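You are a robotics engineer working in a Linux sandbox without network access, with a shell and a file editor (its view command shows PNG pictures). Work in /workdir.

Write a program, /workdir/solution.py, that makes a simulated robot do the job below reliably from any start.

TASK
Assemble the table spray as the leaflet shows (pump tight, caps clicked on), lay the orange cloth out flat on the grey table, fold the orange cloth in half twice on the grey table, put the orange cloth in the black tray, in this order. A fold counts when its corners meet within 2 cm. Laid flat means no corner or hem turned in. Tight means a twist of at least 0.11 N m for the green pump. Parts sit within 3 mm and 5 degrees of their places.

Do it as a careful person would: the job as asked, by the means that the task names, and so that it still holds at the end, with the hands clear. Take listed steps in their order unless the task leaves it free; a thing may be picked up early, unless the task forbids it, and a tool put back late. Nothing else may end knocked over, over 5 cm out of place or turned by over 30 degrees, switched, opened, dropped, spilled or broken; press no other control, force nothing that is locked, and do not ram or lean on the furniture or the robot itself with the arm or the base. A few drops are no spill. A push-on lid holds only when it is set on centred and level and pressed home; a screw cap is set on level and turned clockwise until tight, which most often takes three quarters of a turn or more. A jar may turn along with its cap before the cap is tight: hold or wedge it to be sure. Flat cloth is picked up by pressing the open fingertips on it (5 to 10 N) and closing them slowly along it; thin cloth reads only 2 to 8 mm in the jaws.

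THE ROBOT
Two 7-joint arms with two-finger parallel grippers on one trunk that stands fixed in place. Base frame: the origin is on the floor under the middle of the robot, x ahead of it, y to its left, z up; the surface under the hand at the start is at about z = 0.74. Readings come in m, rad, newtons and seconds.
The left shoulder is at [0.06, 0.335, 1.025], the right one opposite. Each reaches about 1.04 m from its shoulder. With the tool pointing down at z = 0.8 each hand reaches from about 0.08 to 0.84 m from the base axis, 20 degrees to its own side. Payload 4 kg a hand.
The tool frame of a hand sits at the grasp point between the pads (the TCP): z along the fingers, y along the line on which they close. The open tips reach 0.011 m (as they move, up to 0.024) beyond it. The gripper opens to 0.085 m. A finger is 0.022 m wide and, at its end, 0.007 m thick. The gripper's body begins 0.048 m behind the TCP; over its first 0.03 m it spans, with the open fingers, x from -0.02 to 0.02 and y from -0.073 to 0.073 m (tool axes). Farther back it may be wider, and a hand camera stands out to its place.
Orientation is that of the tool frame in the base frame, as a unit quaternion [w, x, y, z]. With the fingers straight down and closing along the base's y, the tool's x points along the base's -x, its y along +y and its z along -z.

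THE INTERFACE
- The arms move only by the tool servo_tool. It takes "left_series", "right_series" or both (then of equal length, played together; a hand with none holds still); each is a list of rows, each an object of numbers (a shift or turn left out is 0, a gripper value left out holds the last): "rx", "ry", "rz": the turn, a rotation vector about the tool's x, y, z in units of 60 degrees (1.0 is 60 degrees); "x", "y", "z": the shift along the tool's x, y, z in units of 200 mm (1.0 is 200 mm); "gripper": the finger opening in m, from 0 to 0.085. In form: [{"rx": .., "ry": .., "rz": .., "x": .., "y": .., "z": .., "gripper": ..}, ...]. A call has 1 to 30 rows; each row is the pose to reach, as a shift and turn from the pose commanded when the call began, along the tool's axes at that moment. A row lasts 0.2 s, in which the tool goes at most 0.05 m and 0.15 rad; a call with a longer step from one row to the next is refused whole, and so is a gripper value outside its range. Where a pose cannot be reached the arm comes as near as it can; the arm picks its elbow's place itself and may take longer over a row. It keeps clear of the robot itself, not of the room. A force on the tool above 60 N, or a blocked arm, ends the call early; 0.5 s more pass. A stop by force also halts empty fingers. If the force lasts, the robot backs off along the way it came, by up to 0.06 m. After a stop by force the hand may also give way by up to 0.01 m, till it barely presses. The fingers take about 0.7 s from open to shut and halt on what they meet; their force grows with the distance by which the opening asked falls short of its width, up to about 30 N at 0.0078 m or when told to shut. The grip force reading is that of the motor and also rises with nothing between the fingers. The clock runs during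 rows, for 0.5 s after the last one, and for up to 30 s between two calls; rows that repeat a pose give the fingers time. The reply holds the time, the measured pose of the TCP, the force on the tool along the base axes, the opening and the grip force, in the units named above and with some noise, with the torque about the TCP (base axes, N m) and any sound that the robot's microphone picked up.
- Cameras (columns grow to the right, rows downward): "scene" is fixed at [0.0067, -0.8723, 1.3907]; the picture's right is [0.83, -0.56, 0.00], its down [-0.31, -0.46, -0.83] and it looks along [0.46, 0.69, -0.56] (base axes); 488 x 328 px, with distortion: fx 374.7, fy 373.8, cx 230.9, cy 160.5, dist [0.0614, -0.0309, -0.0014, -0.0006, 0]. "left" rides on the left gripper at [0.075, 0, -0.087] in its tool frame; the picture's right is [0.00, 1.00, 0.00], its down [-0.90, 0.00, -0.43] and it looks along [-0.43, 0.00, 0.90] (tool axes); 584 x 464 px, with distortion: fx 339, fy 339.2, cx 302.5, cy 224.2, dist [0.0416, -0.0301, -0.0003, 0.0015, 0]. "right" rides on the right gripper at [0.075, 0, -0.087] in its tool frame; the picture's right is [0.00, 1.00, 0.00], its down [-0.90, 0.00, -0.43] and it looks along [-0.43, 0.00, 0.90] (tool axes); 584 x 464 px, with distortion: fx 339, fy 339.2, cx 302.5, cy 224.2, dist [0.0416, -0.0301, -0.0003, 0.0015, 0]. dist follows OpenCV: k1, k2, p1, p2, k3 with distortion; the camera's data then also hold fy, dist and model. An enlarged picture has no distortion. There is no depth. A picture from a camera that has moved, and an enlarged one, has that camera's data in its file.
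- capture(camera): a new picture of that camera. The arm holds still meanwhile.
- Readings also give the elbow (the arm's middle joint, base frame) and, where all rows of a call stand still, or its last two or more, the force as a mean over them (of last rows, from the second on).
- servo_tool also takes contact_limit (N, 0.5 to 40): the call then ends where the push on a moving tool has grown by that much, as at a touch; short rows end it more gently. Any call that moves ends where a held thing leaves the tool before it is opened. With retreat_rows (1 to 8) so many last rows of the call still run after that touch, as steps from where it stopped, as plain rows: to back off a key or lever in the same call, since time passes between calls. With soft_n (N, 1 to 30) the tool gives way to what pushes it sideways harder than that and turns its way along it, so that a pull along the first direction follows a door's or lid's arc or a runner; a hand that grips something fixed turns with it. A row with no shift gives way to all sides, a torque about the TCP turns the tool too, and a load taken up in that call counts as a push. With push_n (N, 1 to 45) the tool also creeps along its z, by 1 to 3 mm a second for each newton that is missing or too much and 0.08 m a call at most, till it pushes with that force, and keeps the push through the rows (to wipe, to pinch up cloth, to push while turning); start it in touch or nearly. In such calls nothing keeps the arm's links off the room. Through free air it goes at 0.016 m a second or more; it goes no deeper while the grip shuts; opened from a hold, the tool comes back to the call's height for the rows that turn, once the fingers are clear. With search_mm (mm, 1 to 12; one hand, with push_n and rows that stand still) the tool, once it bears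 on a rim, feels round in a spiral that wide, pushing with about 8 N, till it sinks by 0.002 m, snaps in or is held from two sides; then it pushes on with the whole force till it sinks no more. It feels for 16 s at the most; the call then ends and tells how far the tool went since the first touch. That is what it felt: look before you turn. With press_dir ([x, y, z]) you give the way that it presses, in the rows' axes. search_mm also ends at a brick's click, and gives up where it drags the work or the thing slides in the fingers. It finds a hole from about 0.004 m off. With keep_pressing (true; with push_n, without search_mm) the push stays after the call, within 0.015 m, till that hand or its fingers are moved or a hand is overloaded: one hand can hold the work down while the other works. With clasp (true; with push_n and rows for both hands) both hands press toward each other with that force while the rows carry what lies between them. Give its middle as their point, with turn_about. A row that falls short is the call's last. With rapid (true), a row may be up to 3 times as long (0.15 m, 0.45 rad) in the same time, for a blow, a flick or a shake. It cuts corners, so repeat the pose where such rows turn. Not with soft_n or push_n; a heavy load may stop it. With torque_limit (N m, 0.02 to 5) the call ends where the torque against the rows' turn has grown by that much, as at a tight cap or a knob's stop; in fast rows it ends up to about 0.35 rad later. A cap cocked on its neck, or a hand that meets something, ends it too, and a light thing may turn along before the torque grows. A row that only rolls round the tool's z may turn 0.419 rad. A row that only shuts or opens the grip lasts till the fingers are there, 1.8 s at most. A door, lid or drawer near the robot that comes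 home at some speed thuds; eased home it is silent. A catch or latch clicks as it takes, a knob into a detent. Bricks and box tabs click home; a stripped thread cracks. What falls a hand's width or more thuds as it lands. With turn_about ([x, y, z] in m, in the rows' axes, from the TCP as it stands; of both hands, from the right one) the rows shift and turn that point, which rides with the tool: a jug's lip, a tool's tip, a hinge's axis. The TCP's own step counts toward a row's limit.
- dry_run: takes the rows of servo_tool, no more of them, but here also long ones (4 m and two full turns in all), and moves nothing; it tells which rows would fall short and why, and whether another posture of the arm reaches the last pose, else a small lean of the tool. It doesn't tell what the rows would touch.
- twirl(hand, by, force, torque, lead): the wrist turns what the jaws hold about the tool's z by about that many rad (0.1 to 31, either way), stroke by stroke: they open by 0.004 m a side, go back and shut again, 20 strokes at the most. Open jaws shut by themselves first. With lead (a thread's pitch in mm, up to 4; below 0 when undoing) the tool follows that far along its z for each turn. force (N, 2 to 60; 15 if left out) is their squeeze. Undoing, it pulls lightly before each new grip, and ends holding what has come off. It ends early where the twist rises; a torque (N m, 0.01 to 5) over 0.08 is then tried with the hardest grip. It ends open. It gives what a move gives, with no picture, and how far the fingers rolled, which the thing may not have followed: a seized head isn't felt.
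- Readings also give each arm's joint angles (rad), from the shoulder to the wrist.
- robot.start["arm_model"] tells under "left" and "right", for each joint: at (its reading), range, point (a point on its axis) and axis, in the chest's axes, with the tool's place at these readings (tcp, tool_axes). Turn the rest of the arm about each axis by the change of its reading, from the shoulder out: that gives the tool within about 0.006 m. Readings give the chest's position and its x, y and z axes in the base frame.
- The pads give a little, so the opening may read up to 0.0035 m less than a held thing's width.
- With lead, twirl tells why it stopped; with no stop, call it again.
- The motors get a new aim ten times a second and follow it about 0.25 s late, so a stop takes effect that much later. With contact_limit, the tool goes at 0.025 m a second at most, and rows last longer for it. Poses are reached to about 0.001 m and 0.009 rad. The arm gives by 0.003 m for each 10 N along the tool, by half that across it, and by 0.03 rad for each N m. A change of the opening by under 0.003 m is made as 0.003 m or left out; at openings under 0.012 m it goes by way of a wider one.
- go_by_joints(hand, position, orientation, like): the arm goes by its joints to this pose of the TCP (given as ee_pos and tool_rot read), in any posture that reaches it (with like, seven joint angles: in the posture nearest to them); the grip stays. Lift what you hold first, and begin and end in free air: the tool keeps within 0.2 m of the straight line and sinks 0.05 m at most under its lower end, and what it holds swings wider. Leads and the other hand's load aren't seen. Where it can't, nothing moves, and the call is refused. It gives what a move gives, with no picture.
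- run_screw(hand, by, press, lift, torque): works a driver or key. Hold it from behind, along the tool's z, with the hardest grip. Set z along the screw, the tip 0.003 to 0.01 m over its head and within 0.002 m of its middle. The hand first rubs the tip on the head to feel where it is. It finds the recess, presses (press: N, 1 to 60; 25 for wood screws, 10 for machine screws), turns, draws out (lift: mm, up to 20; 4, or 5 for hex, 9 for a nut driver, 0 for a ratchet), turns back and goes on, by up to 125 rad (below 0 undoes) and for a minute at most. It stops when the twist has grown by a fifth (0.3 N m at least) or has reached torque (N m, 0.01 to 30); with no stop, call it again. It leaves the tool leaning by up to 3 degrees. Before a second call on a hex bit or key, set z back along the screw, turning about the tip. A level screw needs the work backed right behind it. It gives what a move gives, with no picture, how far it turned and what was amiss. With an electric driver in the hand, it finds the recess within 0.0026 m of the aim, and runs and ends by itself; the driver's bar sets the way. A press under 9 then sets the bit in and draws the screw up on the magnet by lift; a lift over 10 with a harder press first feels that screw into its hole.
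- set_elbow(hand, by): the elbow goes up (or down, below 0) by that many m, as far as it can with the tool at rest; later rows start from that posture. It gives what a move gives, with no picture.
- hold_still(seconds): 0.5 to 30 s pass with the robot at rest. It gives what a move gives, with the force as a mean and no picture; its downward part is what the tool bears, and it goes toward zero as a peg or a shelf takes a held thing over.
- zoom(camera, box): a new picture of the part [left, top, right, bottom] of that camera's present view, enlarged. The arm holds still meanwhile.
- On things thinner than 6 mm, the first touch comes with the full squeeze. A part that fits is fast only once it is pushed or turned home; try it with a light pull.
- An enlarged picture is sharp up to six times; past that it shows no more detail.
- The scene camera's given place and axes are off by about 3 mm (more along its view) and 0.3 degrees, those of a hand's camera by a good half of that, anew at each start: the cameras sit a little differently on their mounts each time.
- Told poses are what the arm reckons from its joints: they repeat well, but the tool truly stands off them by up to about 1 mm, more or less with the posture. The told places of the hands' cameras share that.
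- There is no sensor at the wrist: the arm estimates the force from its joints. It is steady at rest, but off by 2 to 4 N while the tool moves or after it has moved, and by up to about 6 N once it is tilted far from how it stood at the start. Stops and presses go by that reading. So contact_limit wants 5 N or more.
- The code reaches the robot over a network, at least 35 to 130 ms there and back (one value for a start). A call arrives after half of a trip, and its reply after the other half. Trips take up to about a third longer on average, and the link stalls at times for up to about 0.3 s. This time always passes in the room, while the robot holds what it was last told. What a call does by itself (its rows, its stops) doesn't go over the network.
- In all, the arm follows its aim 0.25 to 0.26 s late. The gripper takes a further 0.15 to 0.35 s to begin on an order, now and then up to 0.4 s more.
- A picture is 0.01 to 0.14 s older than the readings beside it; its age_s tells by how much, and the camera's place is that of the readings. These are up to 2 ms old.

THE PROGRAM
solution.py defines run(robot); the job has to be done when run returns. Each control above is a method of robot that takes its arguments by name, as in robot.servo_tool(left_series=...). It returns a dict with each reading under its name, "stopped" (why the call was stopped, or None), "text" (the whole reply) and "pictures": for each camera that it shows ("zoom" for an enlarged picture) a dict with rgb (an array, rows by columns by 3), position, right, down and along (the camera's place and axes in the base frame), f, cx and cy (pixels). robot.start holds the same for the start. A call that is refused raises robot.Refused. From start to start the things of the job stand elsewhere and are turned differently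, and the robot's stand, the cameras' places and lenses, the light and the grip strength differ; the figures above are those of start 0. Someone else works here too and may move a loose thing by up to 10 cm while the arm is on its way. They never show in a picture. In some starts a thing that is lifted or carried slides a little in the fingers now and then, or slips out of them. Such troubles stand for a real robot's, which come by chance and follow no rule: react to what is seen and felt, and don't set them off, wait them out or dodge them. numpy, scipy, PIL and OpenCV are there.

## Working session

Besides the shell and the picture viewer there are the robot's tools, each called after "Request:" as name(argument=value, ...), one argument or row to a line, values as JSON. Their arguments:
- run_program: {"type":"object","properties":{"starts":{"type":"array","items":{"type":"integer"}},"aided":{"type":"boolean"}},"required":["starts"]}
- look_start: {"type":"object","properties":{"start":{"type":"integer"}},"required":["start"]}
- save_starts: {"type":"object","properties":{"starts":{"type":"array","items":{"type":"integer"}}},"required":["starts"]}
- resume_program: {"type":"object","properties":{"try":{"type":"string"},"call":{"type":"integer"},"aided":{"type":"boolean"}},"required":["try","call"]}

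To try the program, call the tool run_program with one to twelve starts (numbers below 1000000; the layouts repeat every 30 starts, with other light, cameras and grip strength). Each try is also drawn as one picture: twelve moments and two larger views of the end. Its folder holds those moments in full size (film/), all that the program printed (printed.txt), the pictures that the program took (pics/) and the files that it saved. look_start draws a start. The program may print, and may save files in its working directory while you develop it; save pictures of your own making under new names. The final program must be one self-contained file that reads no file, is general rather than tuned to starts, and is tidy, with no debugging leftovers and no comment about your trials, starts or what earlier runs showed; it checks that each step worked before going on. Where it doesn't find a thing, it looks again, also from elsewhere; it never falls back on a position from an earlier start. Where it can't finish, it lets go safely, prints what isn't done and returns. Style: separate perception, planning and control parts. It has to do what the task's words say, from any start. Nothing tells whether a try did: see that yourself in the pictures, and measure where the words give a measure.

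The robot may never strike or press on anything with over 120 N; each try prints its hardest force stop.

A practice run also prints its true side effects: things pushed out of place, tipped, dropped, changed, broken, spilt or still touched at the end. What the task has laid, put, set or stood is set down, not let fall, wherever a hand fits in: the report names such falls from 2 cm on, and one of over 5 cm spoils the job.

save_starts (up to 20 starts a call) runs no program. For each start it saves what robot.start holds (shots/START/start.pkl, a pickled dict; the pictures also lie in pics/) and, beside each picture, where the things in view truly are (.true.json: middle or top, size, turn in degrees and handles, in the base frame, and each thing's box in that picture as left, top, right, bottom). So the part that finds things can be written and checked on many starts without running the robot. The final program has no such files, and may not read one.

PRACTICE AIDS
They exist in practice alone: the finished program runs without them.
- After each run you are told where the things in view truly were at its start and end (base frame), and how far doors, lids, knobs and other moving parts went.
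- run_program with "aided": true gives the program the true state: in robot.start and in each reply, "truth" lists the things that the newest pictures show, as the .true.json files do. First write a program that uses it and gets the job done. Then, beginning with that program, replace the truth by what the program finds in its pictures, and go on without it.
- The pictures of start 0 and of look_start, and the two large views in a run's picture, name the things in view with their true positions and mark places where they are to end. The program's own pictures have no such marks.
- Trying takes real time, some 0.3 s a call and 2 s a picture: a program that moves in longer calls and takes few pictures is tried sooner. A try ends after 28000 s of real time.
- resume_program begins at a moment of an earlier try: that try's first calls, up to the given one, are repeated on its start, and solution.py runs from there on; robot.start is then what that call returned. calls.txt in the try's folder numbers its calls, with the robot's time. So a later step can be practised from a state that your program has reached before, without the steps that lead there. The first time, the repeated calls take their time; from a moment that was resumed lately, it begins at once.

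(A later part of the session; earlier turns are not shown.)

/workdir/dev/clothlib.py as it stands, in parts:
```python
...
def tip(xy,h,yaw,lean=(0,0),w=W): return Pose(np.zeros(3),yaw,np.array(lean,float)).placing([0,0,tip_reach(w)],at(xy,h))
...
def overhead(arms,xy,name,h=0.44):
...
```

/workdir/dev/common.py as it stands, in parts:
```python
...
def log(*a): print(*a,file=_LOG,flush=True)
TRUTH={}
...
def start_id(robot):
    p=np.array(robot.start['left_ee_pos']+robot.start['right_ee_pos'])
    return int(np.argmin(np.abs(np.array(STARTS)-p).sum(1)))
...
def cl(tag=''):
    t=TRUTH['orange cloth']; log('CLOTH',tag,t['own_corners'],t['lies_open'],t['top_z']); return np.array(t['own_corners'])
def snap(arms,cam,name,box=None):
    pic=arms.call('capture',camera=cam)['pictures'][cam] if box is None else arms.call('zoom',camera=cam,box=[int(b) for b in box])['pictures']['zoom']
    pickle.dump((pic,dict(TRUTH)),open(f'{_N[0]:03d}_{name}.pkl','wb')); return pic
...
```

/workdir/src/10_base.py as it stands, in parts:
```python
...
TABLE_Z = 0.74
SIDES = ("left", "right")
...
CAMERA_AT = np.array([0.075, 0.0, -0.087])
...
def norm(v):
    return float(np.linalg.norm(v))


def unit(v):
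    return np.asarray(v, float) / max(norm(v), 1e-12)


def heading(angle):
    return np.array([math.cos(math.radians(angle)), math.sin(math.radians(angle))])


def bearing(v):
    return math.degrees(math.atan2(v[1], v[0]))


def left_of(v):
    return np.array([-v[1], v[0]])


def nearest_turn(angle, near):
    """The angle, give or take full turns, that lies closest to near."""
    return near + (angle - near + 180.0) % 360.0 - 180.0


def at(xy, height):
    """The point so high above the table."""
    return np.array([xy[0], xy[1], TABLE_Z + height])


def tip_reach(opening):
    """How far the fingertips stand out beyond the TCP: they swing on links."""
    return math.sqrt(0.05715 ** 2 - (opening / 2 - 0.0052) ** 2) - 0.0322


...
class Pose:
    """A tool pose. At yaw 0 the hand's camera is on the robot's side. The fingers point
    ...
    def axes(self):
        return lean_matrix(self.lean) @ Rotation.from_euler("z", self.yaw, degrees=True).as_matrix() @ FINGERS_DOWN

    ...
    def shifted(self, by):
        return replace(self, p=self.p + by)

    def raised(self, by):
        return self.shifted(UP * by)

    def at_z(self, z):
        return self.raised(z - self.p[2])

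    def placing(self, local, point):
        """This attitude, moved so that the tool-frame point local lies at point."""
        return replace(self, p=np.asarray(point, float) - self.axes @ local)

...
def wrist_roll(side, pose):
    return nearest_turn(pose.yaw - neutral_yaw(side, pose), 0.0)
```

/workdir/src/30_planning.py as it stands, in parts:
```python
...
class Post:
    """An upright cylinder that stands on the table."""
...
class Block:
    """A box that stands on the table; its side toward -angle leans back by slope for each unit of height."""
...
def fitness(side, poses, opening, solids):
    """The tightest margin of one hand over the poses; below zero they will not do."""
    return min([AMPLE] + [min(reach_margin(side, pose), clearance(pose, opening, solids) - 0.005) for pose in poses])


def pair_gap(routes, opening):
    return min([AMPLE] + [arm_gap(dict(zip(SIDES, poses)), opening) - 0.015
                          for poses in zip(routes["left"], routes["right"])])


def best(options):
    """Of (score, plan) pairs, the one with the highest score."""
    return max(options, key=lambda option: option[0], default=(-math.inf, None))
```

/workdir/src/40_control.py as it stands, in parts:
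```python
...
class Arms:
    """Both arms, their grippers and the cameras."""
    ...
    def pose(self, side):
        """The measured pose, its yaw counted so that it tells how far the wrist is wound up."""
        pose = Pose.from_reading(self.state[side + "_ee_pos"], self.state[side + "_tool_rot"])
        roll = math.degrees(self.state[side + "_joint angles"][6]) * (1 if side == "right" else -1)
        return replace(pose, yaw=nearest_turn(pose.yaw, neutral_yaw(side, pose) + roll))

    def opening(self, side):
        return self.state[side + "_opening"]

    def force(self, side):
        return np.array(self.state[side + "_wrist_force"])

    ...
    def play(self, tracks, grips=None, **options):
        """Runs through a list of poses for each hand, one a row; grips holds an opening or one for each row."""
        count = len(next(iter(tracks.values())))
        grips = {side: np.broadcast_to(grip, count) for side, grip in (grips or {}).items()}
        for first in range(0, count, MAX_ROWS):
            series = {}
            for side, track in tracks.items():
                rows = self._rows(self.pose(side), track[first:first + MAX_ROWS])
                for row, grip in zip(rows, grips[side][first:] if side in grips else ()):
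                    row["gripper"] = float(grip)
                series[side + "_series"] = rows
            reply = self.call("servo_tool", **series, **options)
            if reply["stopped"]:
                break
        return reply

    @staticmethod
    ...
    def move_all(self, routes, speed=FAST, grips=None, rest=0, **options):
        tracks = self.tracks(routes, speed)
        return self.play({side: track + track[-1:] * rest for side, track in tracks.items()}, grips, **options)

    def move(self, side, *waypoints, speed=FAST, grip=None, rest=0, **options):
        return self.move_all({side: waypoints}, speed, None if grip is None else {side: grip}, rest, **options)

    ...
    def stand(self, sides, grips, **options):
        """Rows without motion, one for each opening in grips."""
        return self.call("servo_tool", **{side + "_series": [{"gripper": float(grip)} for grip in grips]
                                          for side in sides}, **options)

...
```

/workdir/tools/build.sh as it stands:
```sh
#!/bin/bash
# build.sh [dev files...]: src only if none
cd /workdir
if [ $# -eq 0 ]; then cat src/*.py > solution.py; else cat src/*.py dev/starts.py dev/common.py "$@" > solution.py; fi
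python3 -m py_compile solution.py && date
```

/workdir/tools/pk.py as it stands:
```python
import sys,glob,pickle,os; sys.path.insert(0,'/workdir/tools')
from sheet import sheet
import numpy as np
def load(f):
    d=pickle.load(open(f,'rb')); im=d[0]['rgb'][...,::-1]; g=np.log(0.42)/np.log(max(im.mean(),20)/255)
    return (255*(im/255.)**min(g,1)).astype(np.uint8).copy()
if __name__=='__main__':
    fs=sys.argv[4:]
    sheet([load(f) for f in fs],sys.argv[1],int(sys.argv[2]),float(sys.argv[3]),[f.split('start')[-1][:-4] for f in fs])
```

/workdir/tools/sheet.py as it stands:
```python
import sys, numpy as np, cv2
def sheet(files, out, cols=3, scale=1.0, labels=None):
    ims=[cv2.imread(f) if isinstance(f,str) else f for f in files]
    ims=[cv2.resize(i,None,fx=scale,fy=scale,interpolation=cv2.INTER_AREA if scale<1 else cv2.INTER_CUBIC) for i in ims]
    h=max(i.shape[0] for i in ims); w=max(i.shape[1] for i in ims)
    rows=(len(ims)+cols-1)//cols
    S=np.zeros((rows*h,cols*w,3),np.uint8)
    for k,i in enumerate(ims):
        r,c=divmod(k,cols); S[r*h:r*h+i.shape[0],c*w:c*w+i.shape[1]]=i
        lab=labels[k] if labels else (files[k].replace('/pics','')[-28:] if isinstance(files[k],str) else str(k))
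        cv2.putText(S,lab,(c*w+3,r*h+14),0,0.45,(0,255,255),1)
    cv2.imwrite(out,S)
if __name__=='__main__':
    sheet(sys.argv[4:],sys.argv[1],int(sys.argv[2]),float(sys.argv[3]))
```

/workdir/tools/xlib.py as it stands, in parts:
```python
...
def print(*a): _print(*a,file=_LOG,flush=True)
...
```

Request:
resume_program(
  try="008_start2",
  call=38,
  aided=true,
)

```text
start 2: the program ran to its end; ended at 134 s after 14 calls; force stops 0; side effects: none; picture: runs/009_start2/film.png
truly, at the start (base frame, m): white mister bottle middle [0.548, 0.137, 0.803], turned 159.0 degrees; yellow neck ring middle [0.536, 0.333, 0.744], turned -175.0 degrees; green pump middle [0.47, 0.229, 0.809], turned -73.0 degrees; spray button middle [0.363, 0.277, 0.748], turned 31.0 degrees; blue cover middle [0.33, 0.325, 0.756], turned -176.0 degrees; orange cloth middle [0.437, -0.051, 0.756], its own corners [[0.527, -0.01, 0.745], [0.484, -0.1, 0.743], [0.485, -0.17, 0.741], [0.278, -0.02, 0.741]], 32% lying open; grey table top [0.58, -0.01, 0.74], turned -90.0 degrees; cloth tray top [0.466, -0.356, 0.744], turned -109.0 degrees; pump stand middle [0.47, 0.229, 0.786], turned -73.0 degrees; leaflet middle [0.772, 0.13, 0.873], turned -99.0 degrees
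truly, at the end (base frame, m): white mister bottle middle [0.548, 0.137, 0.803], turned 158.0 degrees; yellow neck ring middle [0.536, 0.333, 0.744], turned -175.0 degrees; green pump middle [0.47, 0.229, 0.809], turned -73.0 degrees; spray button middle [0.363, 0.277, 0.748], turned 31.0 degrees; blue cover middle [0.33, 0.325, 0.756], turned -176.0 degrees; orange cloth middle [0.464, -0.372, 0.757], its own corners [[0.404, -0.414, 0.754], [0.411, -0.37, 0.745], [0.384, -0.411, 0.745], [0.384, -0.439, 0.752]], 21% lying open; grey table top [0.58, -0.01, 0.74], turned -90.0 degrees; cloth tray top [0.466, -0.356, 0.744], turned -109.0 degrees; black tray middle [0.466, -0.356, 0.755], turned -109.0 degrees; pump stand middle [0.47, 0.229, 0.786], turned -73.0 degrees
```

```bash
cd /workdir && grep -E "SPREAD|push_n|^\[| \[0" runs/009_start2/log.txt | grep -v CLOTH | cut -c1-200; python3 tools/pk.py v/a.png 2 1.0 runs/009_start2/*.pkl runs/008_start2/038_fold2.pkl
```

```text
  SPREAD start [[-4, 0], [0, 0], [-29, 10], [-31, -16]] max 0.0349
[[ 0.262 -0.167]
  [2] 105.5 servo  R [0.3484, -0.0925, 0.7991] y353 l[-0.  0.] F[0.0, 0.5, 1.4] o0.0599 g0  
  [3] 106.8 servo  R [0.3479, -0.0936, 0.771] y353 l[0. 0.] F[0.2, 0.0, 0.8] o0.0599 g0  
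  [4] 109.0 servo {'push_n': 7} R [0.349, -0.093, 0.7651] y353 l[0. 0.] F[0.0, -0.8, 6.3] o0.0605 g1  
  [5] 113.1 servo {'push_n': 7} R [0.3487, -0.0932, 0.7715] y353 l[ 1. -0.] F[0.0, -0.1, 6.6] o0.0095 g37  
  SPREAD closed [[-1, 1], [0, 0], [-28, 7], [-30, -19]] max 0.0355
  [6] 115.7 servo  R [0.3486, -0.0934, 0.859] y353 l[ 0. -0.] F[0.6, -0.7, 1.5] o0.0095 g36  
  SPREAD lifted [[-10, -17], [0, 0], [-26, -8], [-29, -23]] max 0.037
  [8] 119.3 servo  R [0.4661, -0.357, 0.8584] y353 l[-0. -0.] F[-0.1, 0.1, 1.6] o0.0095 g37  
  [9] 121.7 servo  R [0.4679, -0.3542, 0.7786] y353 l[ 1. -0.] F[-1.5, -0.3, 15.9] o0.0095 g37  
  SPREAD down [[1, -37], [0, 0], [-21, -38], [-19, -66]] max 0.0687
  [10] 126.2 servo {'push_n': 4} R [0.4659, -0.3543, 0.7763] y353 l[0. 0.] F[-0.8, -0.5, 2.2] o0.0605 g0  
  SPREAD opened [[-5, -43], [0, 0], [-26, -40], [-26, -69]] max 0.0737
  [11] 127.8 servo  R [0.4657, -0.3543, 0.8361] y353 l[0. 0.] F[-1.0, -1.1, 0.5] o0.0605 g0  
  SPREAD clear [[-7, -44], [0, 0], [-27, -41], [-27, -69]] max 0.0741
  [12] 133.8 servo  L [0.3302, 0.4696, 1.0202] y180 l[-0.  0.] F[-1.7, 0.3, 0.4] o0.0239 g0 R [0.4118, -0.3558, 0.9396] y180 l[12. -0.] F[-0.6, 0.0, 1.0] o0.0851 g0  
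  SPREAD end [[-7, -44], [0, 0], [-27, -41], [-27, -69]] max 0.0741
```

View /workdir/v/a.png

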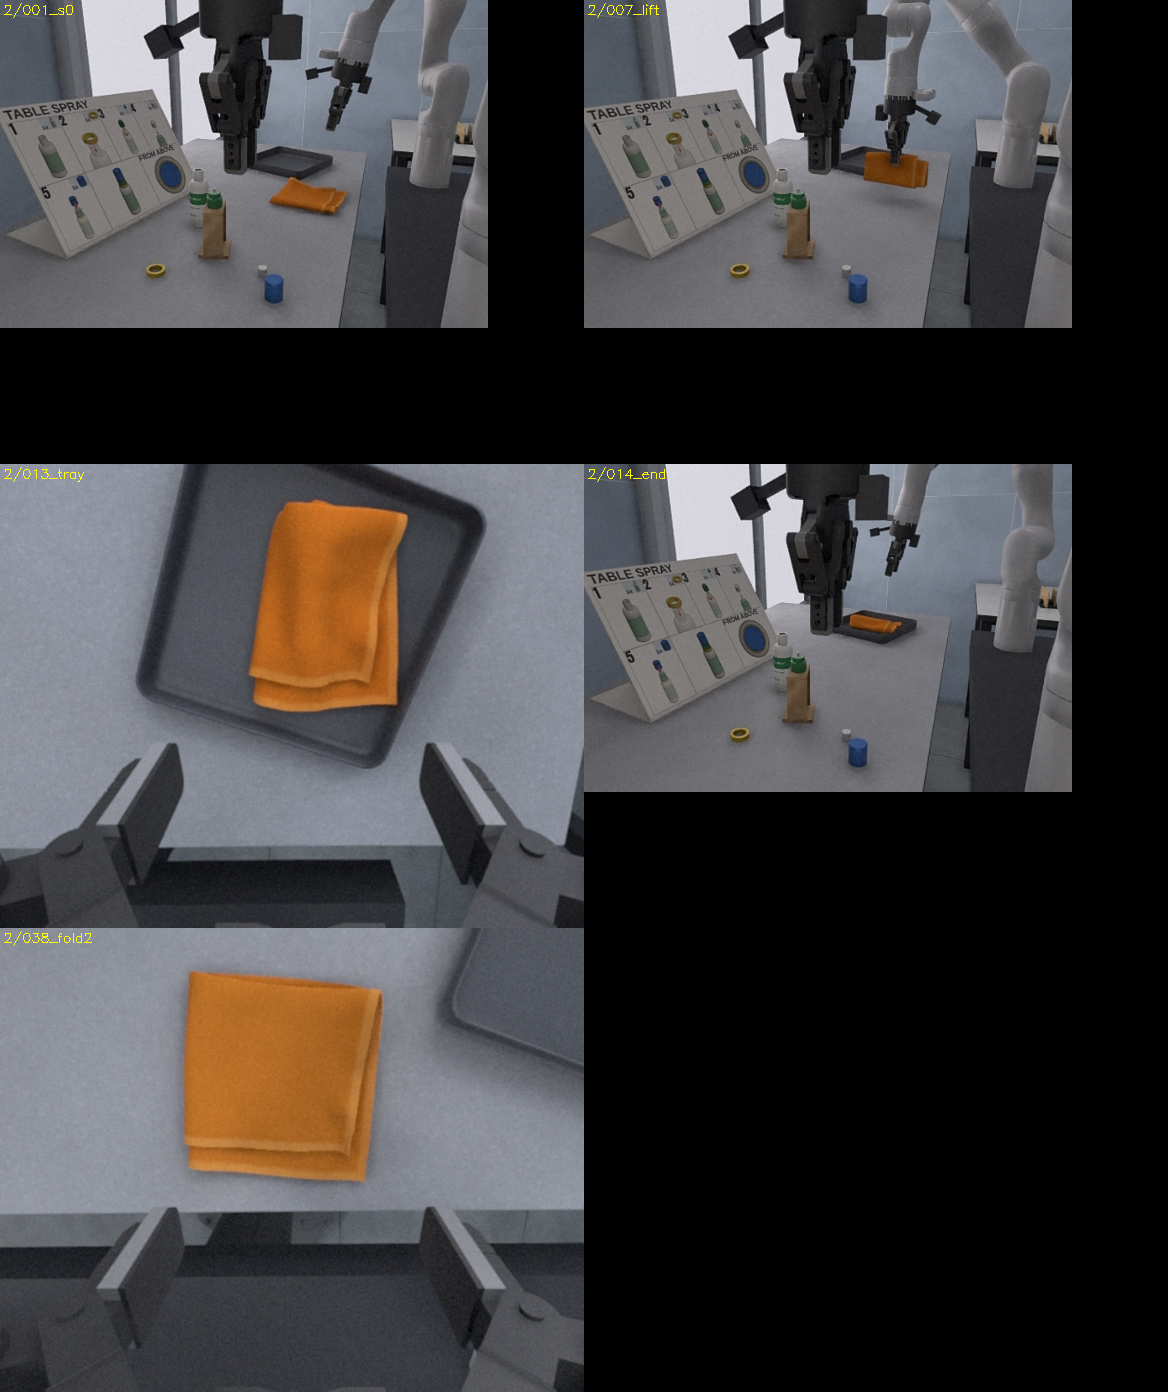

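```bash
cd /workdir && cat > dev/tray1.py <<'E'
def spread(tag):
    C=cl(tag); d=np.round((C-C[1])[:,:2]*1000).astype(int).tolist(); log('  SPREAD',tag,d, 'max',round(max(norm((a-b)[:2]) for a in C for b in C),4),TRUTH['orange cloth']['lies_open'])
def carry(arms,edge_mid,out,depth,goal,u,w=0.045,inset=0.006,f=7,floor=0.004):
    """edge_mid: middle of the held edge, out: its outward normal; u: direction of out in the tray"""
    xy=edge_mid-out*(inset+w/2); wing=depth-inset-w; turn=nearest_turn(bearing(u)-bearing(out),0)
    end=goal+u*(depth/2-inset-w/2); opts=[]
    for yaw in (bearing(out)+90,bearing(out)-90):
        q=tip(xy,0,yaw,w=w); e=tip(end,0,yaw+turn)
        opts.append((fitness('right',[q,e],w,[])-(abs(wrist_roll('right',e)-wrist_roll('right',q)-turn)>120),q))
    q=best(opts)[1]
    arms.move('right',arms.pose('right').at_z(0.9),q.at_z(0.88),q.raised(0.04),grip=w)
    arms.move('right',q.raised(0.012),speed=0.012)
    arms.stand(['right'],[w]*8,push_n=f)
    arms.stand(['right'],list(np.linspace(w,0,7)[1:])+[0],push_n=f); spread('closed')
    def Q(p,h,yaw=q.yaw+turn): return tip(p,h,yaw,w=0)
    arms.move('right',Q(xy,0.03,q.yaw),Q(xy-out*0.04,wing+0.02,q.yaw),Q(xy-out*0.04,wing+0.06,q.yaw),speed=0.012); spread('lifted'); snap(arms,'scene','lift')
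    s=end-u*(wing+0.025)
    arms.move('right',Q(s,wing+0.06),speed=0.02,rest=2)
    arms.move('right',Q(s,floor+wing+0.008),Q(s+u*0.03,floor+wing-0.01),Q(end-u*0.01,floor+0.014),Q(end,floor+0.008),speed=0.008); spread('down')
    arms.stand(['right'],[0]*3+list(np.linspace(0,w,7)[1:]),push_n=4); spread('opened')
    arms.move('right',arms.pose('right').raised(0.06),speed=0.015); spread('clear')
def run(robot):
    arms=Arms(robot)
    for t in robot.start['truth']: TRUTH[t['name']]=t
    snap(arms,'scene','s0'); spread('start')
    tr=np.array(TRUTH['cloth tray']['top'][:2]); y=heading(84)
    if VAR=='spine': carry(arms,np.array([0.35,-0.025]),y,0.14,tr,heading(71))
    else: carry(arms,np.array([0.335,-0.158]),-y,0.14,tr,heading(-109))
    overhead(arms,tr,'tray',0.3); spread('end')
VAR='spine'
E
tools/build.sh dev/clothlib.py dev/tray1.py; python3 -c "
import pickle;print(pickle.load(open('runs/008_start2/038_fold2.pkl','rb'))[1]['orange cloth']['corners'])"
```

```text
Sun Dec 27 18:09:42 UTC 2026
[[0.262, -0.167, 0.746], [0.417, -0.17, 0.765], [0.436, -0.024, 0.745], [0.278, -0.011, 0.751]]
```

Request:
resume_program(
  try="008_start2",
  call=38,
  aided=true,
)

```text
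start 2: the program ran to its end; ended at 128 s after 13 calls; force stops 0; side effects: none; picture: runs/010_start2/film.png
truly, at the start (base frame, m): white mister bottle middle [0.548, 0.137, 0.803], turned 159.0 degrees; yellow neck ring middle [0.536, 0.333, 0.744], turned -175.0 degrees; green pump middle [0.47, 0.229, 0.809], turned -73.0 degrees; spray button middle [0.363, 0.277, 0.748], turned 31.0 degrees; blue cover middle [0.33, 0.325, 0.756], turned -176.0 degrees; orange cloth middle [0.437, -0.051, 0.756], its own corners [[0.527, -0.01, 0.745], [0.484, -0.1, 0.743], [0.485, -0.17, 0.741], [0.278, -0.02, 0.741]], 32% lying open; grey table top [0.58, -0.01, 0.74], turned -90.0 degrees; cloth tray top [0.466, -0.356, 0.744], turned -109.0 degrees; pump stand middle [0.47, 0.229, 0.786], turned -73.0 degrees; leaflet middle [0.772, 0.13, 0.873], turned -99.0 degrees
truly, at the end (base frame, m): white mister bottle middle [0.548, 0.137, 0.803], turned 158.0 degrees; yellow neck ring middle [0.536, 0.333, 0.744], turned -175.0 degrees; green pump middle [0.47, 0.229, 0.809], turned -73.0 degrees; spray button middle [0.363, 0.277, 0.748], turned 31.0 degrees; blue cover middle [0.33, 0.325, 0.756], turned -176.0 degrees; orange cloth middle [0.47, -0.364, 0.756], its own corners [[0.391, -0.389, 0.754], [0.431, -0.322, 0.745], [0.385, -0.391, 0.745], [0.37, -0.416, 0.751]], 24% lying open; cloth tray top [0.466, -0.356, 0.744], turned -109.0 degrees; black tray middle [0.466, -0.356, 0.755], turned -109.0 degrees; pump stand middle [0.47, 0.229, 0.786], turned -73.0 degrees
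```

```bash
cd /workdir && sed -i "s/^VAR=.*/VAR='free'/" dev/tray1.py && tools/build.sh dev/clothlib.py dev/tray1.py
```

```text
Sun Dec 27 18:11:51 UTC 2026
```

Request:
resume_program(
  try="008_start2",
  call=38,
  aided=true,
)

```text
start 2: the program ran to its end; ended at 127 s after 13 calls; force stops 0; side effects: none; picture: runs/011_start2/film.png
truly, at the start (base frame, m): white mister bottle middle [0.548, 0.137, 0.803], turned 159.0 degrees; yellow neck ring middle [0.536, 0.333, 0.744], turned -175.0 degrees; green pump middle [0.47, 0.229, 0.809], turned -73.0 degrees; spray button middle [0.363, 0.277, 0.748], turned 31.0 degrees; blue cover middle [0.33, 0.325, 0.756], turned -176.0 degrees; orange cloth middle [0.437, -0.051, 0.756], its own corners [[0.527, -0.01, 0.745], [0.484, -0.1, 0.743], [0.485, -0.17, 0.741], [0.278, -0.02, 0.741]], 32% lying open; grey table top [0.58, -0.01, 0.74], turned -90.0 degrees; cloth tray top [0.466, -0.356, 0.744], turned -109.0 degrees; pump stand middle [0.47, 0.229, 0.786], turned -73.0 degrees; leaflet middle [0.772, 0.13, 0.873], turned -99.0 degrees
truly, at the end (base frame, m): white mister bottle middle [0.548, 0.137, 0.803], turned 158.0 degrees; yellow neck ring middle [0.536, 0.333, 0.744], turned -175.0 degrees; green pump middle [0.47, 0.229, 0.809], turned -73.0 degrees; spray button middle [0.363, 0.277, 0.748], turned 31.0 degrees; blue cover middle [0.33, 0.325, 0.756], turned -176.0 degrees; orange cloth middle [0.477, -0.356, 0.751], its own corners [[0.401, -0.402, 0.753], [0.415, -0.401, 0.745], [0.382, -0.387, 0.745], [0.373, -0.408, 0.749]], 29% lying open; cloth tray top [0.466, -0.356, 0.744], turned -109.0 degrees; black tray middle [0.466, -0.356, 0.755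], turned -109.0 degrees; pump stand middle [0.47, 0.229, 0.786], turned -73.0 degrees
```

```bash
cd /workdir && for r in 010 011; do grep -E "SPREAD" runs/${r}_start2/log.txt | cut -c1-200; grep -o "o0.0[0-9]* g[0-9]*" runs/${r}_start2/log.txt | tr '\n' ' '; echo; done; python3 tools/pk.py v/a.png 2 0.8 runs/01[01]_start2/*{lift,tray}.pkl
```

```text
  SPREAD start [[-4, 0], [0, 0], [-29, 10], [-31, -16]] max 0.0349 0.3
  SPREAD closed [[-6, 6], [0, 0], [-29, 9], [-32, -17]] max 0.0362 0.26
  SPREAD lifted [[-39, 12], [0, 0], [-34, 28], [-49, 14]] max 0.051 0.12
  SPREAD down [[-42, -65], [0, 0], [-48, -68], [-64, -92]] max 0.1121 0.23
  SPREAD opened [[-41, -67], [0, 0], [-47, -68], [-63, -94]] max 0.1132 0.24
  SPREAD clear [[-40, -67], [0, 0], [-46, -69], [-61, -94]] max 0.1121 0.24
  SPREAD end [[-40, -67], [0, 0], [-46, -69], [-61, -94]] max 0.1121 0.24
o0.0452 g0 o0.0452 g0 o0.0452 g1 o0.0079 g35 o0.0072 g31 o0.0068 g30 o0.0068 g30 o0.0452 g0 o0.0452 g0 o0.0239 g0 o0.0851 g0 
  SPREAD start [[-4, 0], [0, 0], [-29, 10], [-31, -16]] max 0.0349 0.3
  SPREAD closed [[-1, -9], [0, 0], [-31, -3], [-20, -26]] max 0.0328 0.24
  SPREAD lifted [[-2, -11], [0, 0], [-30, 6], [-28, -14]] max 0.0328 0.11
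  SPREAD down [[-8, -2], [0, 0], [-31, 8], [-31, -16]] max 0.0349 0.25
  SPREAD opened [[-13, -1], [0, 0], [-33, 14], [-41, -7]] max 0.0416 0.29
  SPREAD clear [[-14, -1], [0, 0], [-33, 14], [-42, -7]] max 0.0426 0.29
  SPREAD end [[-14, -1], [0, 0], [-33, 14], [-42, -7]] max 0.0426 0.29
o0.0452 g0 o0.0452 g0 o0.0452 g0 o0.0088 g43 o0.0088 g43 o0.0085 g42 o0.0079 g41 o0.0448 g0 o0.0448 g0 o0.0239 g0 o0.0851 g0 
```

View /workdir/v/a.png

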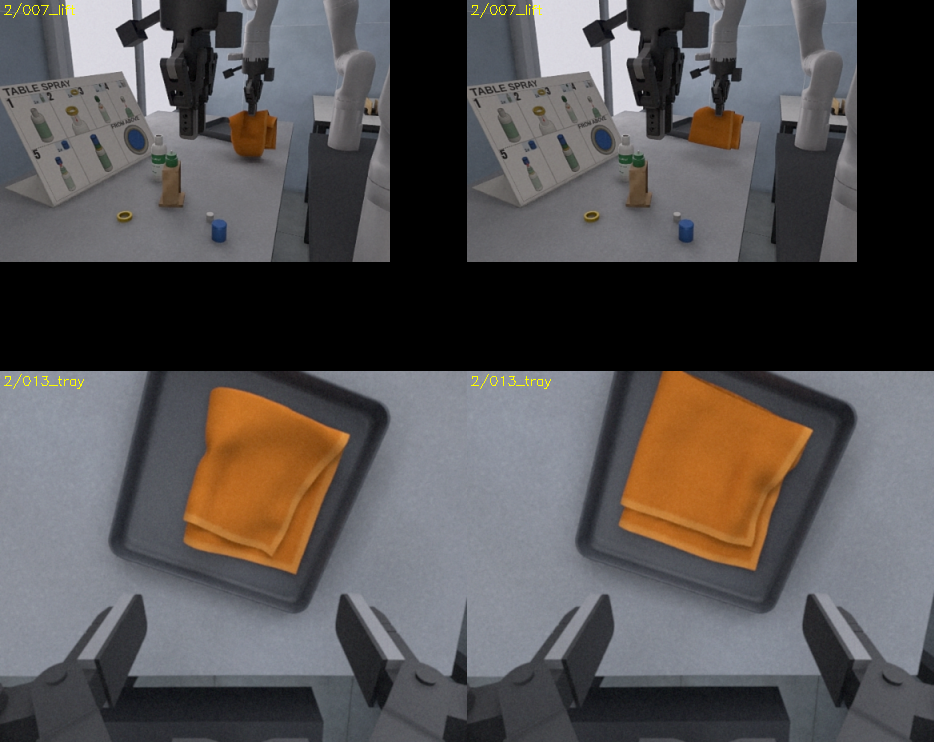

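```bash
cd /workdir && python3 - <<'E'
s=open('src/40_control.py').read()
s=s.replace('''            if reply["stopped"]:
                break
        return reply
''','''            if reply["stopped"] or any("out of reach" in key for key in reply):
                break
        return reply
''')
open('src/40_control.py','w').write(s)
E
cat > dev/clothlib.py <<'E'
W=0.036
def true_solids():
    S=[]
    for n,t in TRUTH.items():
        if n=='leaflet': S.append(Block(np.array(t['centre'][:2]),t['yaw']+90,(0.0965,0.21),0.265,0.52))
        elif n=='cloth tray': S.append(Block(np.array(t['top'][:2]),t['yaw'],(0.11,0.11),0.03))
        elif n in('white mister bottle','pump stand','green pump','blue cover'): S.append(Post(np.array(t['centre'][:2]),t['size'][0]*(0.68 if n=='pump stand' else 0.5),t['foot_top_z'][1]-TABLE_Z))
    return S
def tip(xy,h,yaw,lean=(0,0),w=W): return Pose(np.zeros(3),yaw,np.array(lean,float)).placing([0,0,tip_reach(w)],at(xy,h))
def park(side): return Pose(np.array([0.33,0.47 if side=='left' else -0.47,1.02]),180.)
def overhead(arms,xy,name,h=0.44):
    side='right' if xy[1]<0.02 else 'left'; other='left' if side=='right' else 'right'
    opts=[]
    for yaw in (90,135,180,225,270):
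      for back in (0,0.05,0.1):
        q=Pose(np.zeros(3),yaw,-heading(yaw)*12+[back*110,0]).placing(CAMERA_AT,at(xy-[back,0]+heading(yaw)*-0.03,h)); opts.append((fitness(side,[q],0.085,[])-back*0.1-abs(yaw-180)*1e-5,q))
    q=best(opts)[1]
    arms.move_all({side:[arms.pose(side).at_z(0.95),q],other:[arms.pose(other).at_z(0.95),park(other)]},grips={side:0.085})
    snap(arms,side,name); return cl(name)
def pinch_all(arms,Q,f=6,w=W):
    arms.move_all({s:[arms.pose(s).at_z(max(0.95,arms.pose(s).p[2])),q.at_z(0.93),q.raised(0.04)] for s,q in Q.items()},grips={s:w for s in Q})
    arms.move_all({s:[q.raised(0.005)] for s,q in Q.items()},speed=0.012)
    arms.stand(list(Q),[w]*6,push_n=f)
    arms.stand(list(Q),list(np.linspace(w,0,5)[1:])+[0],push_n=f)
    arms.move_all({s:[q.raised(0.012)] for s,q in Q.items()},speed=0.006,grips={s:0 for s in Q}); log('held',[arms.opening(s) for s in Q])
    return min(arms.opening(s) for s in Q)>0.0007
def tension(arms):
    t=unit(arms.pose('left').p-arms.pose('right').p); return float((arms.force('right')-arms.force('left'))@t)/2
def do_lay(arms,G,yc,x0,x1,w=W):
    S=true_solids(); opts=[]
    for order in ((0,1),(1,0)):
        R={}
        for s,i in zip(SIDES,order):
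            xy,n,t=G[i]; sg=1 if s=='left' else -1
            turn=nearest_turn(-90*sg-bearing(t),0); o=[]
            for yaw in (bearing(n)+90,bearing(n)-90):
                for k in (0,15,-15):
                    q=tip(xy,0,yaw,k*left_of(n)); e=tip([x0,yc+sg*0.14],0.3,yaw+turn,(-15,0)); f=tip([x1,yc+sg*0.14],0.01,yaw+turn)
                    ok=abs(wrist_roll(s,e)-wrist_roll(s,q)-turn)<120
                    o.append((fitness(s,[q,e,f],W,S)-abs(k)*2e-4-(not ok),(q,yaw+turn)))
            R[s]=best(o)
        rot=abs(nearest_turn(bearing(G[order[0]][0]-G[order[1]][0]),90)-90)
        opts.append((min(R['left'][0],R['right'][0],pair_gap({s:[R[s][1][0]] for s in SIDES},W))-rot*1e-4,R))
    sc,R=best(opts); log('plan',sc)
    if not pinch_all(arms,{s:R[s][1][0] for s in SIDES},w=w):
        arms.stand(SIDES,[0.05]); return
    P={s:arms.pose(s) for s in SIDES}; d=P['left'].p[:2]-P['right'].p[:2]; span=min(norm(d),0.25)-0.015; mid=(P['left'].p[:2]+P['right'].p[:2])/2
    def Q(s,c,h,sp,ang=90,lean=0,yaw=None): return tip(np.array(c)+heading(ang)*sp/2*(1 if s=='left' else -1),h,R[s][1][1] if yaw is None else yaw,(lean,0),0)
    a0=nearest_turn(bearing(d),90); xh=x0+0.08
    def route(s):
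        y0=P[s].yaw; y1=y0+nearest_turn(R[s][1][1]-y0,0); out=[]
        for k,h in ((0,0.08),(0.33,0.2),(0.66,0.29),(1,0.34)): out.append(Q(s,mid+k*(np.array([xh,yc])-mid),h,span,a0+k*(90-a0),0,y0+k*(y1-y0)))
        return out
    arms.move_all({s:route(s) for s in SIDES},speed=0.03)
    for k in range(3):
        arms.move_all({s:[Q(s,[xh,yc],0.34,0.29)] for s in SIDES},speed=0.004,contact_limit=5); span=norm(arms.pose('left').p-arms.pose('right').p); log('span',span,tension(arms))
        if tension(arms)>1.5 or span>0.285: break
    cl('stretch'); span-=0.004
    for s in SIDES: snap(arms,s,'hang'+s)
    arms.move_all({s:[Q(s,[x0,yc],0.32,span,lean=-15),Q(s,[x0,yc],0.28,span,lean=-15)] for s in SIDES},speed=0.015,rest=2); cl('hang')
    arms.move_all({s:[Q(s,[x0+0.05,yc],0.252,span,lean=-15),Q(s,[x1-0.03,yc],0.022,span),Q(s,[x1,yc],0.012,span)] for s in SIDES},speed=0.016); cl('laid')
    arms.stand(SIDES,[0.055]); arms.move_all({s:[arms.pose(s).raised(0.08)] for s in SIDES},speed=0.02)
    for s in SIDES: snap(arms,s,'free'+s)
def corner_grasp(a,b,body,gap=0.003,side=0.012):
    t=unit(b-a); n=left_of(t); n=n if n@(body-a)>0 else -n
    return a+t*side+n*(W/2-gap),n,t
def do_fold(arms,src,dst,short,gap=0.003,tilt=0,hk=0.36,name='f',side=0.012,drop=0.008,rel=0.03,shift=np.zeros(2)):
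    S=true_solids(); body=(dst[0]+dst[1])/2; opts=[]
    for order in ((0,1),(1,0)):
        R={}
        for s,i in zip(SIDES,order):
            xy,n,t=corner_grasp(src[i],src[1-i],body,gap,side); t2=unit(dst[1-i]-dst[i]); n2=left_of(t2); n2=n2 if n2@n>0 else -n2
            end=(dst[0]+dst[1])/2-t2*(norm(src[0]-src[1])/2-side)-n2*short+shift; X=norm(end-xy); o=[]
            for yaw in (bearing(n)+90,bearing(n)-90):
                rt=[tip(xy,0,yaw,tilt*t)]
                for a in np.linspace(0,np.pi,9)[1:]:
                    k=(1-np.cos(a))/2; k=0.5*k+0.5*a/np.pi
                    rt.append(tip(xy+k*(end-xy),hk*X*np.sin(a)+k*drop,yaw+k*nearest_turn(bearing(n2)-bearing(n),0),tilt*t,0))
                o.append((fitness(s,rt,W,S),rt))
            R[s]=o
        for a in R['left']:
            for b in R['right']: 
                rt={'left':a[1],'right':b[1]}; opts.append((min(a[0],b[0],pair_gap(rt,W)),rt))
    sc,rt=best(opts); log('foldplan',sc)
    pinch_all(arms,{s:rt[s][0] for s in SIDES}); cl('pinched')
    arms.move_all({s:rt[s][1:] for s in SIDES},speed=0.018,rest=1); cl('over')
    arms.stand(SIDES,[rel]); arms.move_all({s:[arms.pose(s).shifted(-0.03*arms.pose(s).axes[:,2]),arms.pose(s).shifted(-0.03*arms.pose(s).axes[:,2]).raised(0.06)] for s in SIDES},speed=0.015)
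def spread(tag,ax=None):
    C=cl(tag); d=(C-C[0])[:,:2]
    if ax is not None: d=d@np.array(ax).T
    log('  SPREAD',tag,np.round(d*1000).astype(int).tolist(),'z',np.round((C[:,2]-TABLE_Z)*1000).astype(int).tolist(),'max',round(max(norm((a-b)[:2]) for a in C for b in C),4),TRUTH['orange cloth']['lies_open'])
def carry(arms,edge_mid,out,depth,goal,us,w=0.045,inset=0.006,f=7,floor=0.004,push=4,off=0.):
    xy=edge_mid-out*(inset+w/2); wing=depth-inset-w; opts=[]
    for u in us:
      turn=nearest_turn(bearing(u)-bearing(out),0); end=goal+u*(depth/2-inset-w/2)+left_of(u)*off
      for yaw in (bearing(out)+90,bearing(out)-90):
        q=tip(xy,0,yaw,w=w); e=tip(end,0.01,yaw+turn); s=tip(end-u*wing,wing,yaw+turn)
        opts.append((min(fitness('right',[q],w,true_solids()),fitness('right',[e,s],w,[]))-abs(turn)*1e-4-(abs(wrist_roll('right',e)-wrist_roll('right',q)-turn)>120),(q,u,turn,end)))
    sc,(q,u,turn,end)=best(opts); log('carryplan',sc,turn)
    arms.move_all({'right':[arms.pose('right').at_z(0.95),q.at_z(0.9),q.raised(0.04)],'left':[arms.pose('left').at_z(0.97),park('left'),park('left')]},grips={'right':w})
    arms.move('right',q.raised(0.012),speed=0.012)
    arms.stand(['right'],[w]*8,push_n=f)
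    arms.stand(['right'],list(np.linspace(w,0,7)[1:])+[0],push_n=f); spread('closed')
    def Q(p,h,yaw=q.yaw+turn): return tip(p,h,yaw,w=0)
    arms.move('right',Q(xy,0.03,q.yaw),Q(xy-out*wing*0.45,wing+0.02,q.yaw),Q(xy-out*wing*0.45,wing+0.06,q.yaw),speed=0.012); spread('lifted')
    s=end-u*(wing+0.025)
    arms.move('right',Q(s,wing+0.06),speed=0.02,rest=2)
    arms.move('right',Q(s,floor+wing+0.008),Q(s+u*0.03,floor+wing-0.01),Q(end-u*0.01,floor+0.014),Q(end,floor+0.008),speed=0.008); spread('down')
    if push: arms.stand(['right'],[0]*3+list(np.linspace(0,w,7)[1:]),push_n=push)
    else: arms.stand(['right'],[w])
    arms.move('right',arms.pose('right').raised(0.06),speed=0.015); spread('clear')
def to_tray(arms,C,x,y,var):
    """C: meeting corner; x,y: unit vectors from it along D (toward crease) and along C (toward spine)"""
    t=TRUTH['cloth tray']; tr=np.array(t['top'][:2]); us=[heading(t['yaw']+k*90) for k in range(4)]; D=0.143
    sg=np.sign(left_of(-y)@x)
    if var=='mid': carry(arms,C+x*D/2,-y,D,tr,us)
    if var=='midfree': carry(arms,C+x*D/2,-y,D,tr,us,push=0)
    if var=='near': carry(arms,C+x*0.04,-y,D,tr,us,push=0,off=-sg*0.03)
    if var=='corner': carry(arms,C,-unit(x+y),D*1.41,tr,[heading(t['yaw']+45+k*90) for k in range(4)],inset=0.008,push=0)
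    if var=='cornerpush': carry(arms,C,-unit(x+y),D*1.41,tr,[heading(t['yaw']+45+k*90) for k in range(4)],inset=0.008)
    overhead(arms,tr,'tray',0.3); spread('end')
E
cat > dev/cloth4.py <<'E'
def run(robot):
    arms=Arms(robot); sid=start_id(robot)
    for t in robot.start['truth']: TRUTH[t['name']]=t
    c=np.array(TRUTH['orange cloth']['centre'])[:2]; C=overhead(arms,c,'heap')[:,:2]
    edge=TRUTH['grey table']['top'][0]-0.34; tr=TRUTH['cloth tray']; a=np.radians(tr['yaw']%90)
    yc=tr['top'][1]+0.11*(np.cos(a)+np.sin(a))+0.175
    x0=max(0.215,edge-0.03); x1=x0+0.325
    G=[]
    for i,j in ((3,2),(2,3)):
        n=unit(c-C[i]); t=left_of(n); t=t if t@(C[j]-C[i])>0 else -t; G.append((C[i]+n*0.02,n,t))
    do_lay(arms,G,yc,x0,x1,0.044); c=np.array([x1-0.12,yc])
    for k in range(4):
        C=overhead(arms,c,f'lay{k}')[:,:2]
        L=[norm(C[i]-C[(i+1)%4]) for i in range(4)]; log('sides',np.array(L))
        if min(L)>0.287 and TRUTH['orange cloth']['lies_open']>0.96: break
        if k==3: return
        i=int(np.argmax(np.array(L)+[0.01,0,0,0])); a,b=C[i],C[(i+1)%4]
        do_lay(arms,[corner_grasp(a,b,C.mean(0)),corner_grasp(b,a,C.mean(0))],yc,x0,x1)
    o=np.argsort(C[:,0]); near=sorted(o[:2],key=lambda i:C[i,1]); far=sorted(o[2:],key=lambda i:C[i,1])
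    y=unit(C[near[1]]-C[near[0]]); x=-left_of(y)
    do_fold(arms,C[far],C[near],0.05,name='f1',shift=-y*0.004)
    C=overhead(arms,c-[0.07,0],'fold1',0.38)[:,:2]; log('ERR1',np.round((C[far]-C[near])@np.array([x,y]).T*1000).tolist())
    A=[(C[near[k]]+C[far[k]])/2 for k in (0,1)]; y=unit(A[1]-A[0]); x=-left_of(y)
    do_fold(arms,[A[1],A[1]+x*0.138],[A[0],A[0]+x*0.138],0.037,tilt=12,name='f2',drop=0.014)
    C=overhead(arms,c-[0.07,0.07],'fold2',0.3)[:,:2]; log('ERR2',np.round((C[[far[0],far[1],near[1]]]-C[near[0]])@np.array([x,y]).T*1000).tolist()); spread('fold2')
    to_tray(arms,C.mean(0),x,y,{5:'corner',9:'midfree',22:'near',24:'corner',3:'mid',11:'cornerpush',16:'near',12:'midfree'}[sid])
E
tools/build.sh dev/clothlib.py dev/cloth4.py
```

```text
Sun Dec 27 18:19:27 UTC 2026
```

Request:
run_program(
  starts=[5,9,22,24,3,16],
  aided=true,
)

```text
start 5: the program ran to its end; ended at 143 s after 51 calls; force stops 0; side effects: none; picture: runs/012_start5/film.png
truly, at the start (base frame, m): white mister bottle middle [0.331, 0.276, 0.803], turned -165.0 degrees; yellow neck ring middle [0.538, 0.285, 0.744], turned 64.0 degrees; green pump middle [0.487, 0.423, 0.809], turned -70.0 degrees; spray button middle [0.424, 0.252, 0.748], turned -69.0 degrees; blue cover middle [0.471, 0.302, 0.756], turned -109.0 degrees; orange cloth middle [0.363, 0.054, 0.757], its own corners [[0.456, 0.095, 0.748], [0.426, 0.005, 0.743], [0.413, -0.06, 0.743], [0.217, 0.091, 0.753]], 29% lying open; grey table top [0.53, 0.09, 0.74], turned -90.0 degrees; cloth tray top [0.442, -0.28, 0.744], turned -110.0 degrees; pump stand middle [0.487, 0.423, 0.786], turned -70.0 degrees
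truly, at the end (base frame, m): white mister bottle middle [0.331, 0.276, 0.803], turned -165.0 degrees; yellow neck ring middle [0.538, 0.285, 0.744], turned 64.0 degrees; green pump middle [0.487, 0.423, 0.809], turned -70.0 degrees; spray button middle [0.424, 0.252, 0.748], turned -69.0 degrees; blue cover middle [0.471, 0.302, 0.756], turned -109.0 degrees; orange cloth middle [0.447, -0.223, 0.753], its own corners [[0.344, -0.322, 0.748], [0.431, -0.073, 0.742], [0.417, -0.08, 0.741], [0.342, -0.332, 0.746]], 43% lying open; grey table top [0.53, 0.09, 0.74], turned -90.0 degrees; cloth tray top [0.442, -0.28, 0.744], turned -110.0 degrees; black tray middle [0.442, -0.28, 0.755], turned -110.0 degrees; pump stand middle [0.487, 0.423, 0.786], turned -70.0 degrees

start 9: the program ran to its end; ended at 199 s after 68 calls; force stops 0; side effects: none; picture: runs/012_start9/film.png
truly, at the start (base frame, m): white mister bottle middle [0.428, 0.433, 0.803], turned -87.0 degrees; yellow neck ring middle [0.509, 0.262, 0.744], turned -78.0 degrees; green pump middle [0.345, 0.331, 0.809], turned -62.0 degrees; spray button middle [0.393, 0.5, 0.748], turned -83.0 degrees; blue cover middle [0.293, 0.241, 0.756], turned 45.0 degrees; orange cloth middle [0.374, 0.047, 0.755], its own corners [[0.462, 0.117, 0.746], [0.421, 0.019, 0.741], [0.447, -0.006, 0.775], [0.223, 0.048, 0.747]], 36% lying open; grey table top [0.53, 0.09, 0.74], turned -90.0 degrees; cloth tray top [0.44, -0.273, 0.744], turned -126.0 degrees; pump stand middle [0.345, 0.331, 0.786], turned -62.0 degrees
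truly, at the end (base frame, m): white mister bottle middle [0.428, 0.433, 0.803], turned -87.0 degrees; yellow neck ring middle [0.509, 0.262, 0.744], turned -78.0 degrees; green pump middle [0.345, 0.331, 0.809], turned -62.0 degrees; spray button middle [0.393, 0.5, 0.748], turned -83.0 degrees; blue cover middle [0.293, 0.241, 0.756], turned 45.0 degrees; orange cloth middle [0.447, -0.262, 0.758], its own corners [[0.413, -0.251, 0.771], [0.516, -0.153, 0.76], [0.376, -0.299, 0.748], [0.367, -0.297, 0.748]], 26% lying open; grey table top [0.53, 0.09, 0.74], turned -90.0 degrees; cloth tray top [0.44, -0.273, 0.744], turned -126.0 degrees; black tray middle [0.44, -0.273, 0.755], turned -126.0 degrees; pump stand middle [0.345, 0.331, 0.786], turned -62.0 degrees; leaflet middle [0.68, 0.284, 0.873], turned -90.0 degrees

start 22: the program ran to its end; ended at 169 s after 68 calls; force stops 0; side effects: none; picture: runs/012_start22/film.png
truly, at the start (base frame, m): white mister bottle middle [0.337, 0.378, 0.803], turned -138.0 degrees; yellow neck ring middle [0.609, 0.231, 0.744], turned -56.0 degrees; green pump middle [0.641, 0.37, 0.809], turned -85.0 degrees; spray button middle [0.521, 0.3, 0.748], turned 56.0 degrees; blue cover middle [0.492, 0.449, 0.756], turned 52.0 degrees; orange cloth middle [0.455, 0.097, 0.756], its own corners [[0.543, 0.137, 0.745], [0.503, 0.051, 0.741], [0.494, -0.029, 0.741], [0.297, 0.111, 0.749]], 34% lying open; grey table top [0.63, 0.09, 0.74], turned -90.0 degrees; cloth tray top [0.473, -0.237, 0.744], turned -97.0 degrees; pump stand middle [0.641, 0.37, 0.786], turned -85.0 degrees
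truly, at the end (base frame, m): white mister bottle middle [0.337, 0.378, 0.803], turned -138.0 degrees; yellow neck ring middle [0.609, 0.231, 0.744], turned -56.0 degrees; green pump middle [0.641, 0.37, 0.809], turned -85.0 degrees; spray button middle [0.521, 0.3, 0.748], turned 56.0 degrees; blue cover middle [0.492, 0.449, 0.756], turned 52.0 degrees; orange cloth middle [0.471, -0.238, 0.753], its own corners [[0.4, -0.298, 0.751], [0.401, -0.297, 0.748], [0.411, -0.281, 0.746], [0.397, -0.292, 0.754]], 26% lying open; grey table top [0.63, 0.09, 0.74], turned -90.0 degrees; cloth tray top [0.473, -0.237, 0.744], turned -97.0 degrees; black tray middle [0.473, -0.237, 0.755], turned -97.0 degrees; pump stand middle [0.641, 0.37, 0.786], turned -85.0 degrees

start 24: the program ran to its end; ended at 181 s after 68 calls; force stops 0; side effects: none; picture: runs/012_start24/film.png
truly, at the start (base frame, m): white mister bottle middle [0.588, 0.283, 0.803], turned 89.0 degrees; yellow neck ring middle [0.57, 0.19, 0.744], turned 117.0 degrees; green pump middle [0.501, 0.346, 0.809], turned -88.0 degrees; spray button middle [0.405, 0.207, 0.748], turned -127.0 degrees; blue cover middle [0.35, 0.273, 0.756], turned 40.0 degrees; orange cloth middle [0.444, -0.05, 0.756], its own corners [[0.551, -0.027, 0.757], [0.481, -0.101, 0.741], [0.484, -0.179, 0.741], [0.284, -0.01, 0.747]], 40% lying open; grey table top [0.58, -0.01, 0.74], turned -90.0 degrees; cloth tray top [0.478, -0.355, 0.744], turned -112.0 degrees; pump stand middle [0.501, 0.346, 0.786], turned -88.0 degrees; leaflet middle [0.771, 0.051, 0.873], turned -97.0 degrees; black tray middle [0.478, -0.355, 0.755], turned -112.0 degrees
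truly, at the end (base frame, m): white mister bottle middle [0.588, 0.283, 0.803], turned 89.0 degrees; yellow neck ring middle [0.57, 0.19, 0.744], turned 117.0 degrees; green pump middle [0.501, 0.346, 0.809], turned -88.0 degrees; spray button middle [0.405, 0.207, 0.748], turned -127.0 degrees; blue cover middle [0.35, 0.273, 0.756], turned 40.0 degrees; orange cloth middle [0.466, -0.357, 0.757], its own corners [[0.359, -0.409, 0.745], [0.455, -0.348, 0.745], [0.425, -0.265, 0.747], [0.469, -0.341, 0.778]], 29% lying open; cloth tray top [0.478, -0.355, 0.744], turned -112.0 degrees; black tray middle [0.478, -0.355, 0.755], turned -112.0 degrees; pump stand middle [0.501, 0.346, 0.786], turned -88.0 degrees

start 3: the program ran to its end; ended at 174 s after 67 calls; force stops 0; side effects: none; picture: runs/012_start3/film.png
truly, at the start (base frame, m): white mister bottle middle [0.367, 0.284, 0.803], turned -67.0 degrees; yellow neck ring middle [0.313, 0.147, 0.744], turned 90.0 degrees; green pump middle [0.508, 0.28, 0.809], turned -93.0 degrees; spray button middle [0.467, 0.029, 0.748], turned 136.0 degrees; blue cover middle [0.441, 0.196, 0.756], turned -66.0 degrees; orange cloth middle [0.429, -0.045, 0.755], its own corners [[0.487, 0.044, 0.745], [0.511, -0.065, 0.741], [0.527, -0.143, 0.744], [0.269, -0.046, 0.746]], 39% lying open; grey table top [0.53, -0.06, 0.74], turned -90.0 degrees; cloth tray top [0.359, -0.364, 0.744], turned -127.0 degrees; pump stand middle [0.508, 0.28, 0.786], turned -93.0 degrees; leaflet middle [0.744, -0.027, 0.873], turned -92.0 degrees; black tray middle [0.359, -0.364, 0.755], turned -127.0 degrees
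truly, at the end (base frame, m): white mister bottle middle [0.367, 0.284, 0.803], turned -67.0 degrees; yellow neck ring middle [0.311, 0.152, 0.744], turned 89.0 degrees; spray button middle [0.373, 0.04, 0.748], turned -82.0 degrees; blue cover middle [0.441, 0.196, 0.756], turned -66.0 degrees; orange cloth middle [0.36, -0.364, 0.75], its own corners [[0.257, -0.389, 0.75], [0.269, -0.37, 0.749], [0.273, -0.361, 0.746], [0.258, -0.383, 0.751]], 28% lying open; cloth tray top [0.359, -0.364, 0.744], turned -127.0 degrees; black tray middle [0.359, -0.364, 0.755], turned -127.0 degrees; pump stand middle [0.508, 0.28, 0.786], turned -93.0 degrees

start 16: the program ran to its end; ended at 175 s after 68 calls; force stops 0; side effects: none; picture: runs/012_start16/film.png
truly, at the start (base frame, m): white mister bottle middle [0.338, 0.276, 0.803], turned -94.0 degrees; yellow neck ring middle [0.519, 0.211, 0.744], turned -73.0 degrees; green pump middle [0.473, 0.384, 0.809], turned -87.0 degrees; spray button middle [0.547, 0.344, 0.748], turned -6.0 degrees; blue cover middle [0.317, 0.21, 0.756], turned 73.0 degrees; orange cloth middle [0.485, 0.003, 0.756], its own corners [[0.568, 0.051, 0.748], [0.539, -0.038, 0.743], [0.546, -0.114, 0.741], [0.323, 0.006, 0.745]], 36% lying open; grey table top [0.58, 0.04, 0.74], turned -90.0 degrees; cloth tray top [0.454, -0.258, 0.744], turned -83.0 degrees; pump stand middle [0.473, 0.384, 0.786], turned -87.0 degrees; black tray middle [0.454, -0.258, 0.755], turned -83.0 degrees; leaflet middle [0.738, -0.013, 0.873], turned -93.0 degrees
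truly, at the end (base frame, m): white mister bottle middle [0.338, 0.276, 0.803], turned -94.0 degrees; yellow neck ring middle [0.519, 0.211, 0.744], turned -73.0 degrees; green pump middle [0.473, 0.384, 0.809], turned -87.0 degrees; spray button middle [0.547, 0.344, 0.748], turned -6.0 degrees; blue cover middle [0.324, 0.219, 0.756], turned 90.0 degrees; orange cloth middle [0.445, -0.262, 0.753], its own corners [[0.393, -0.346, 0.752], [0.398, -0.335, 0.749], [0.39, -0.336, 0.755], [0.394, -0.343, 0.756]], 26% lying open; cloth tray top [0.454, -0.258, 0.744], turned -83.0 degrees; black tray middle [0.454, -0.258, 0.755], turned -83.0 degrees; pump stand middle [0.473, 0.384, 0.786], turned -87.0 degrees; leaflet middle [0.738, -0.013, 0.873], turned -93.0 degrees
```

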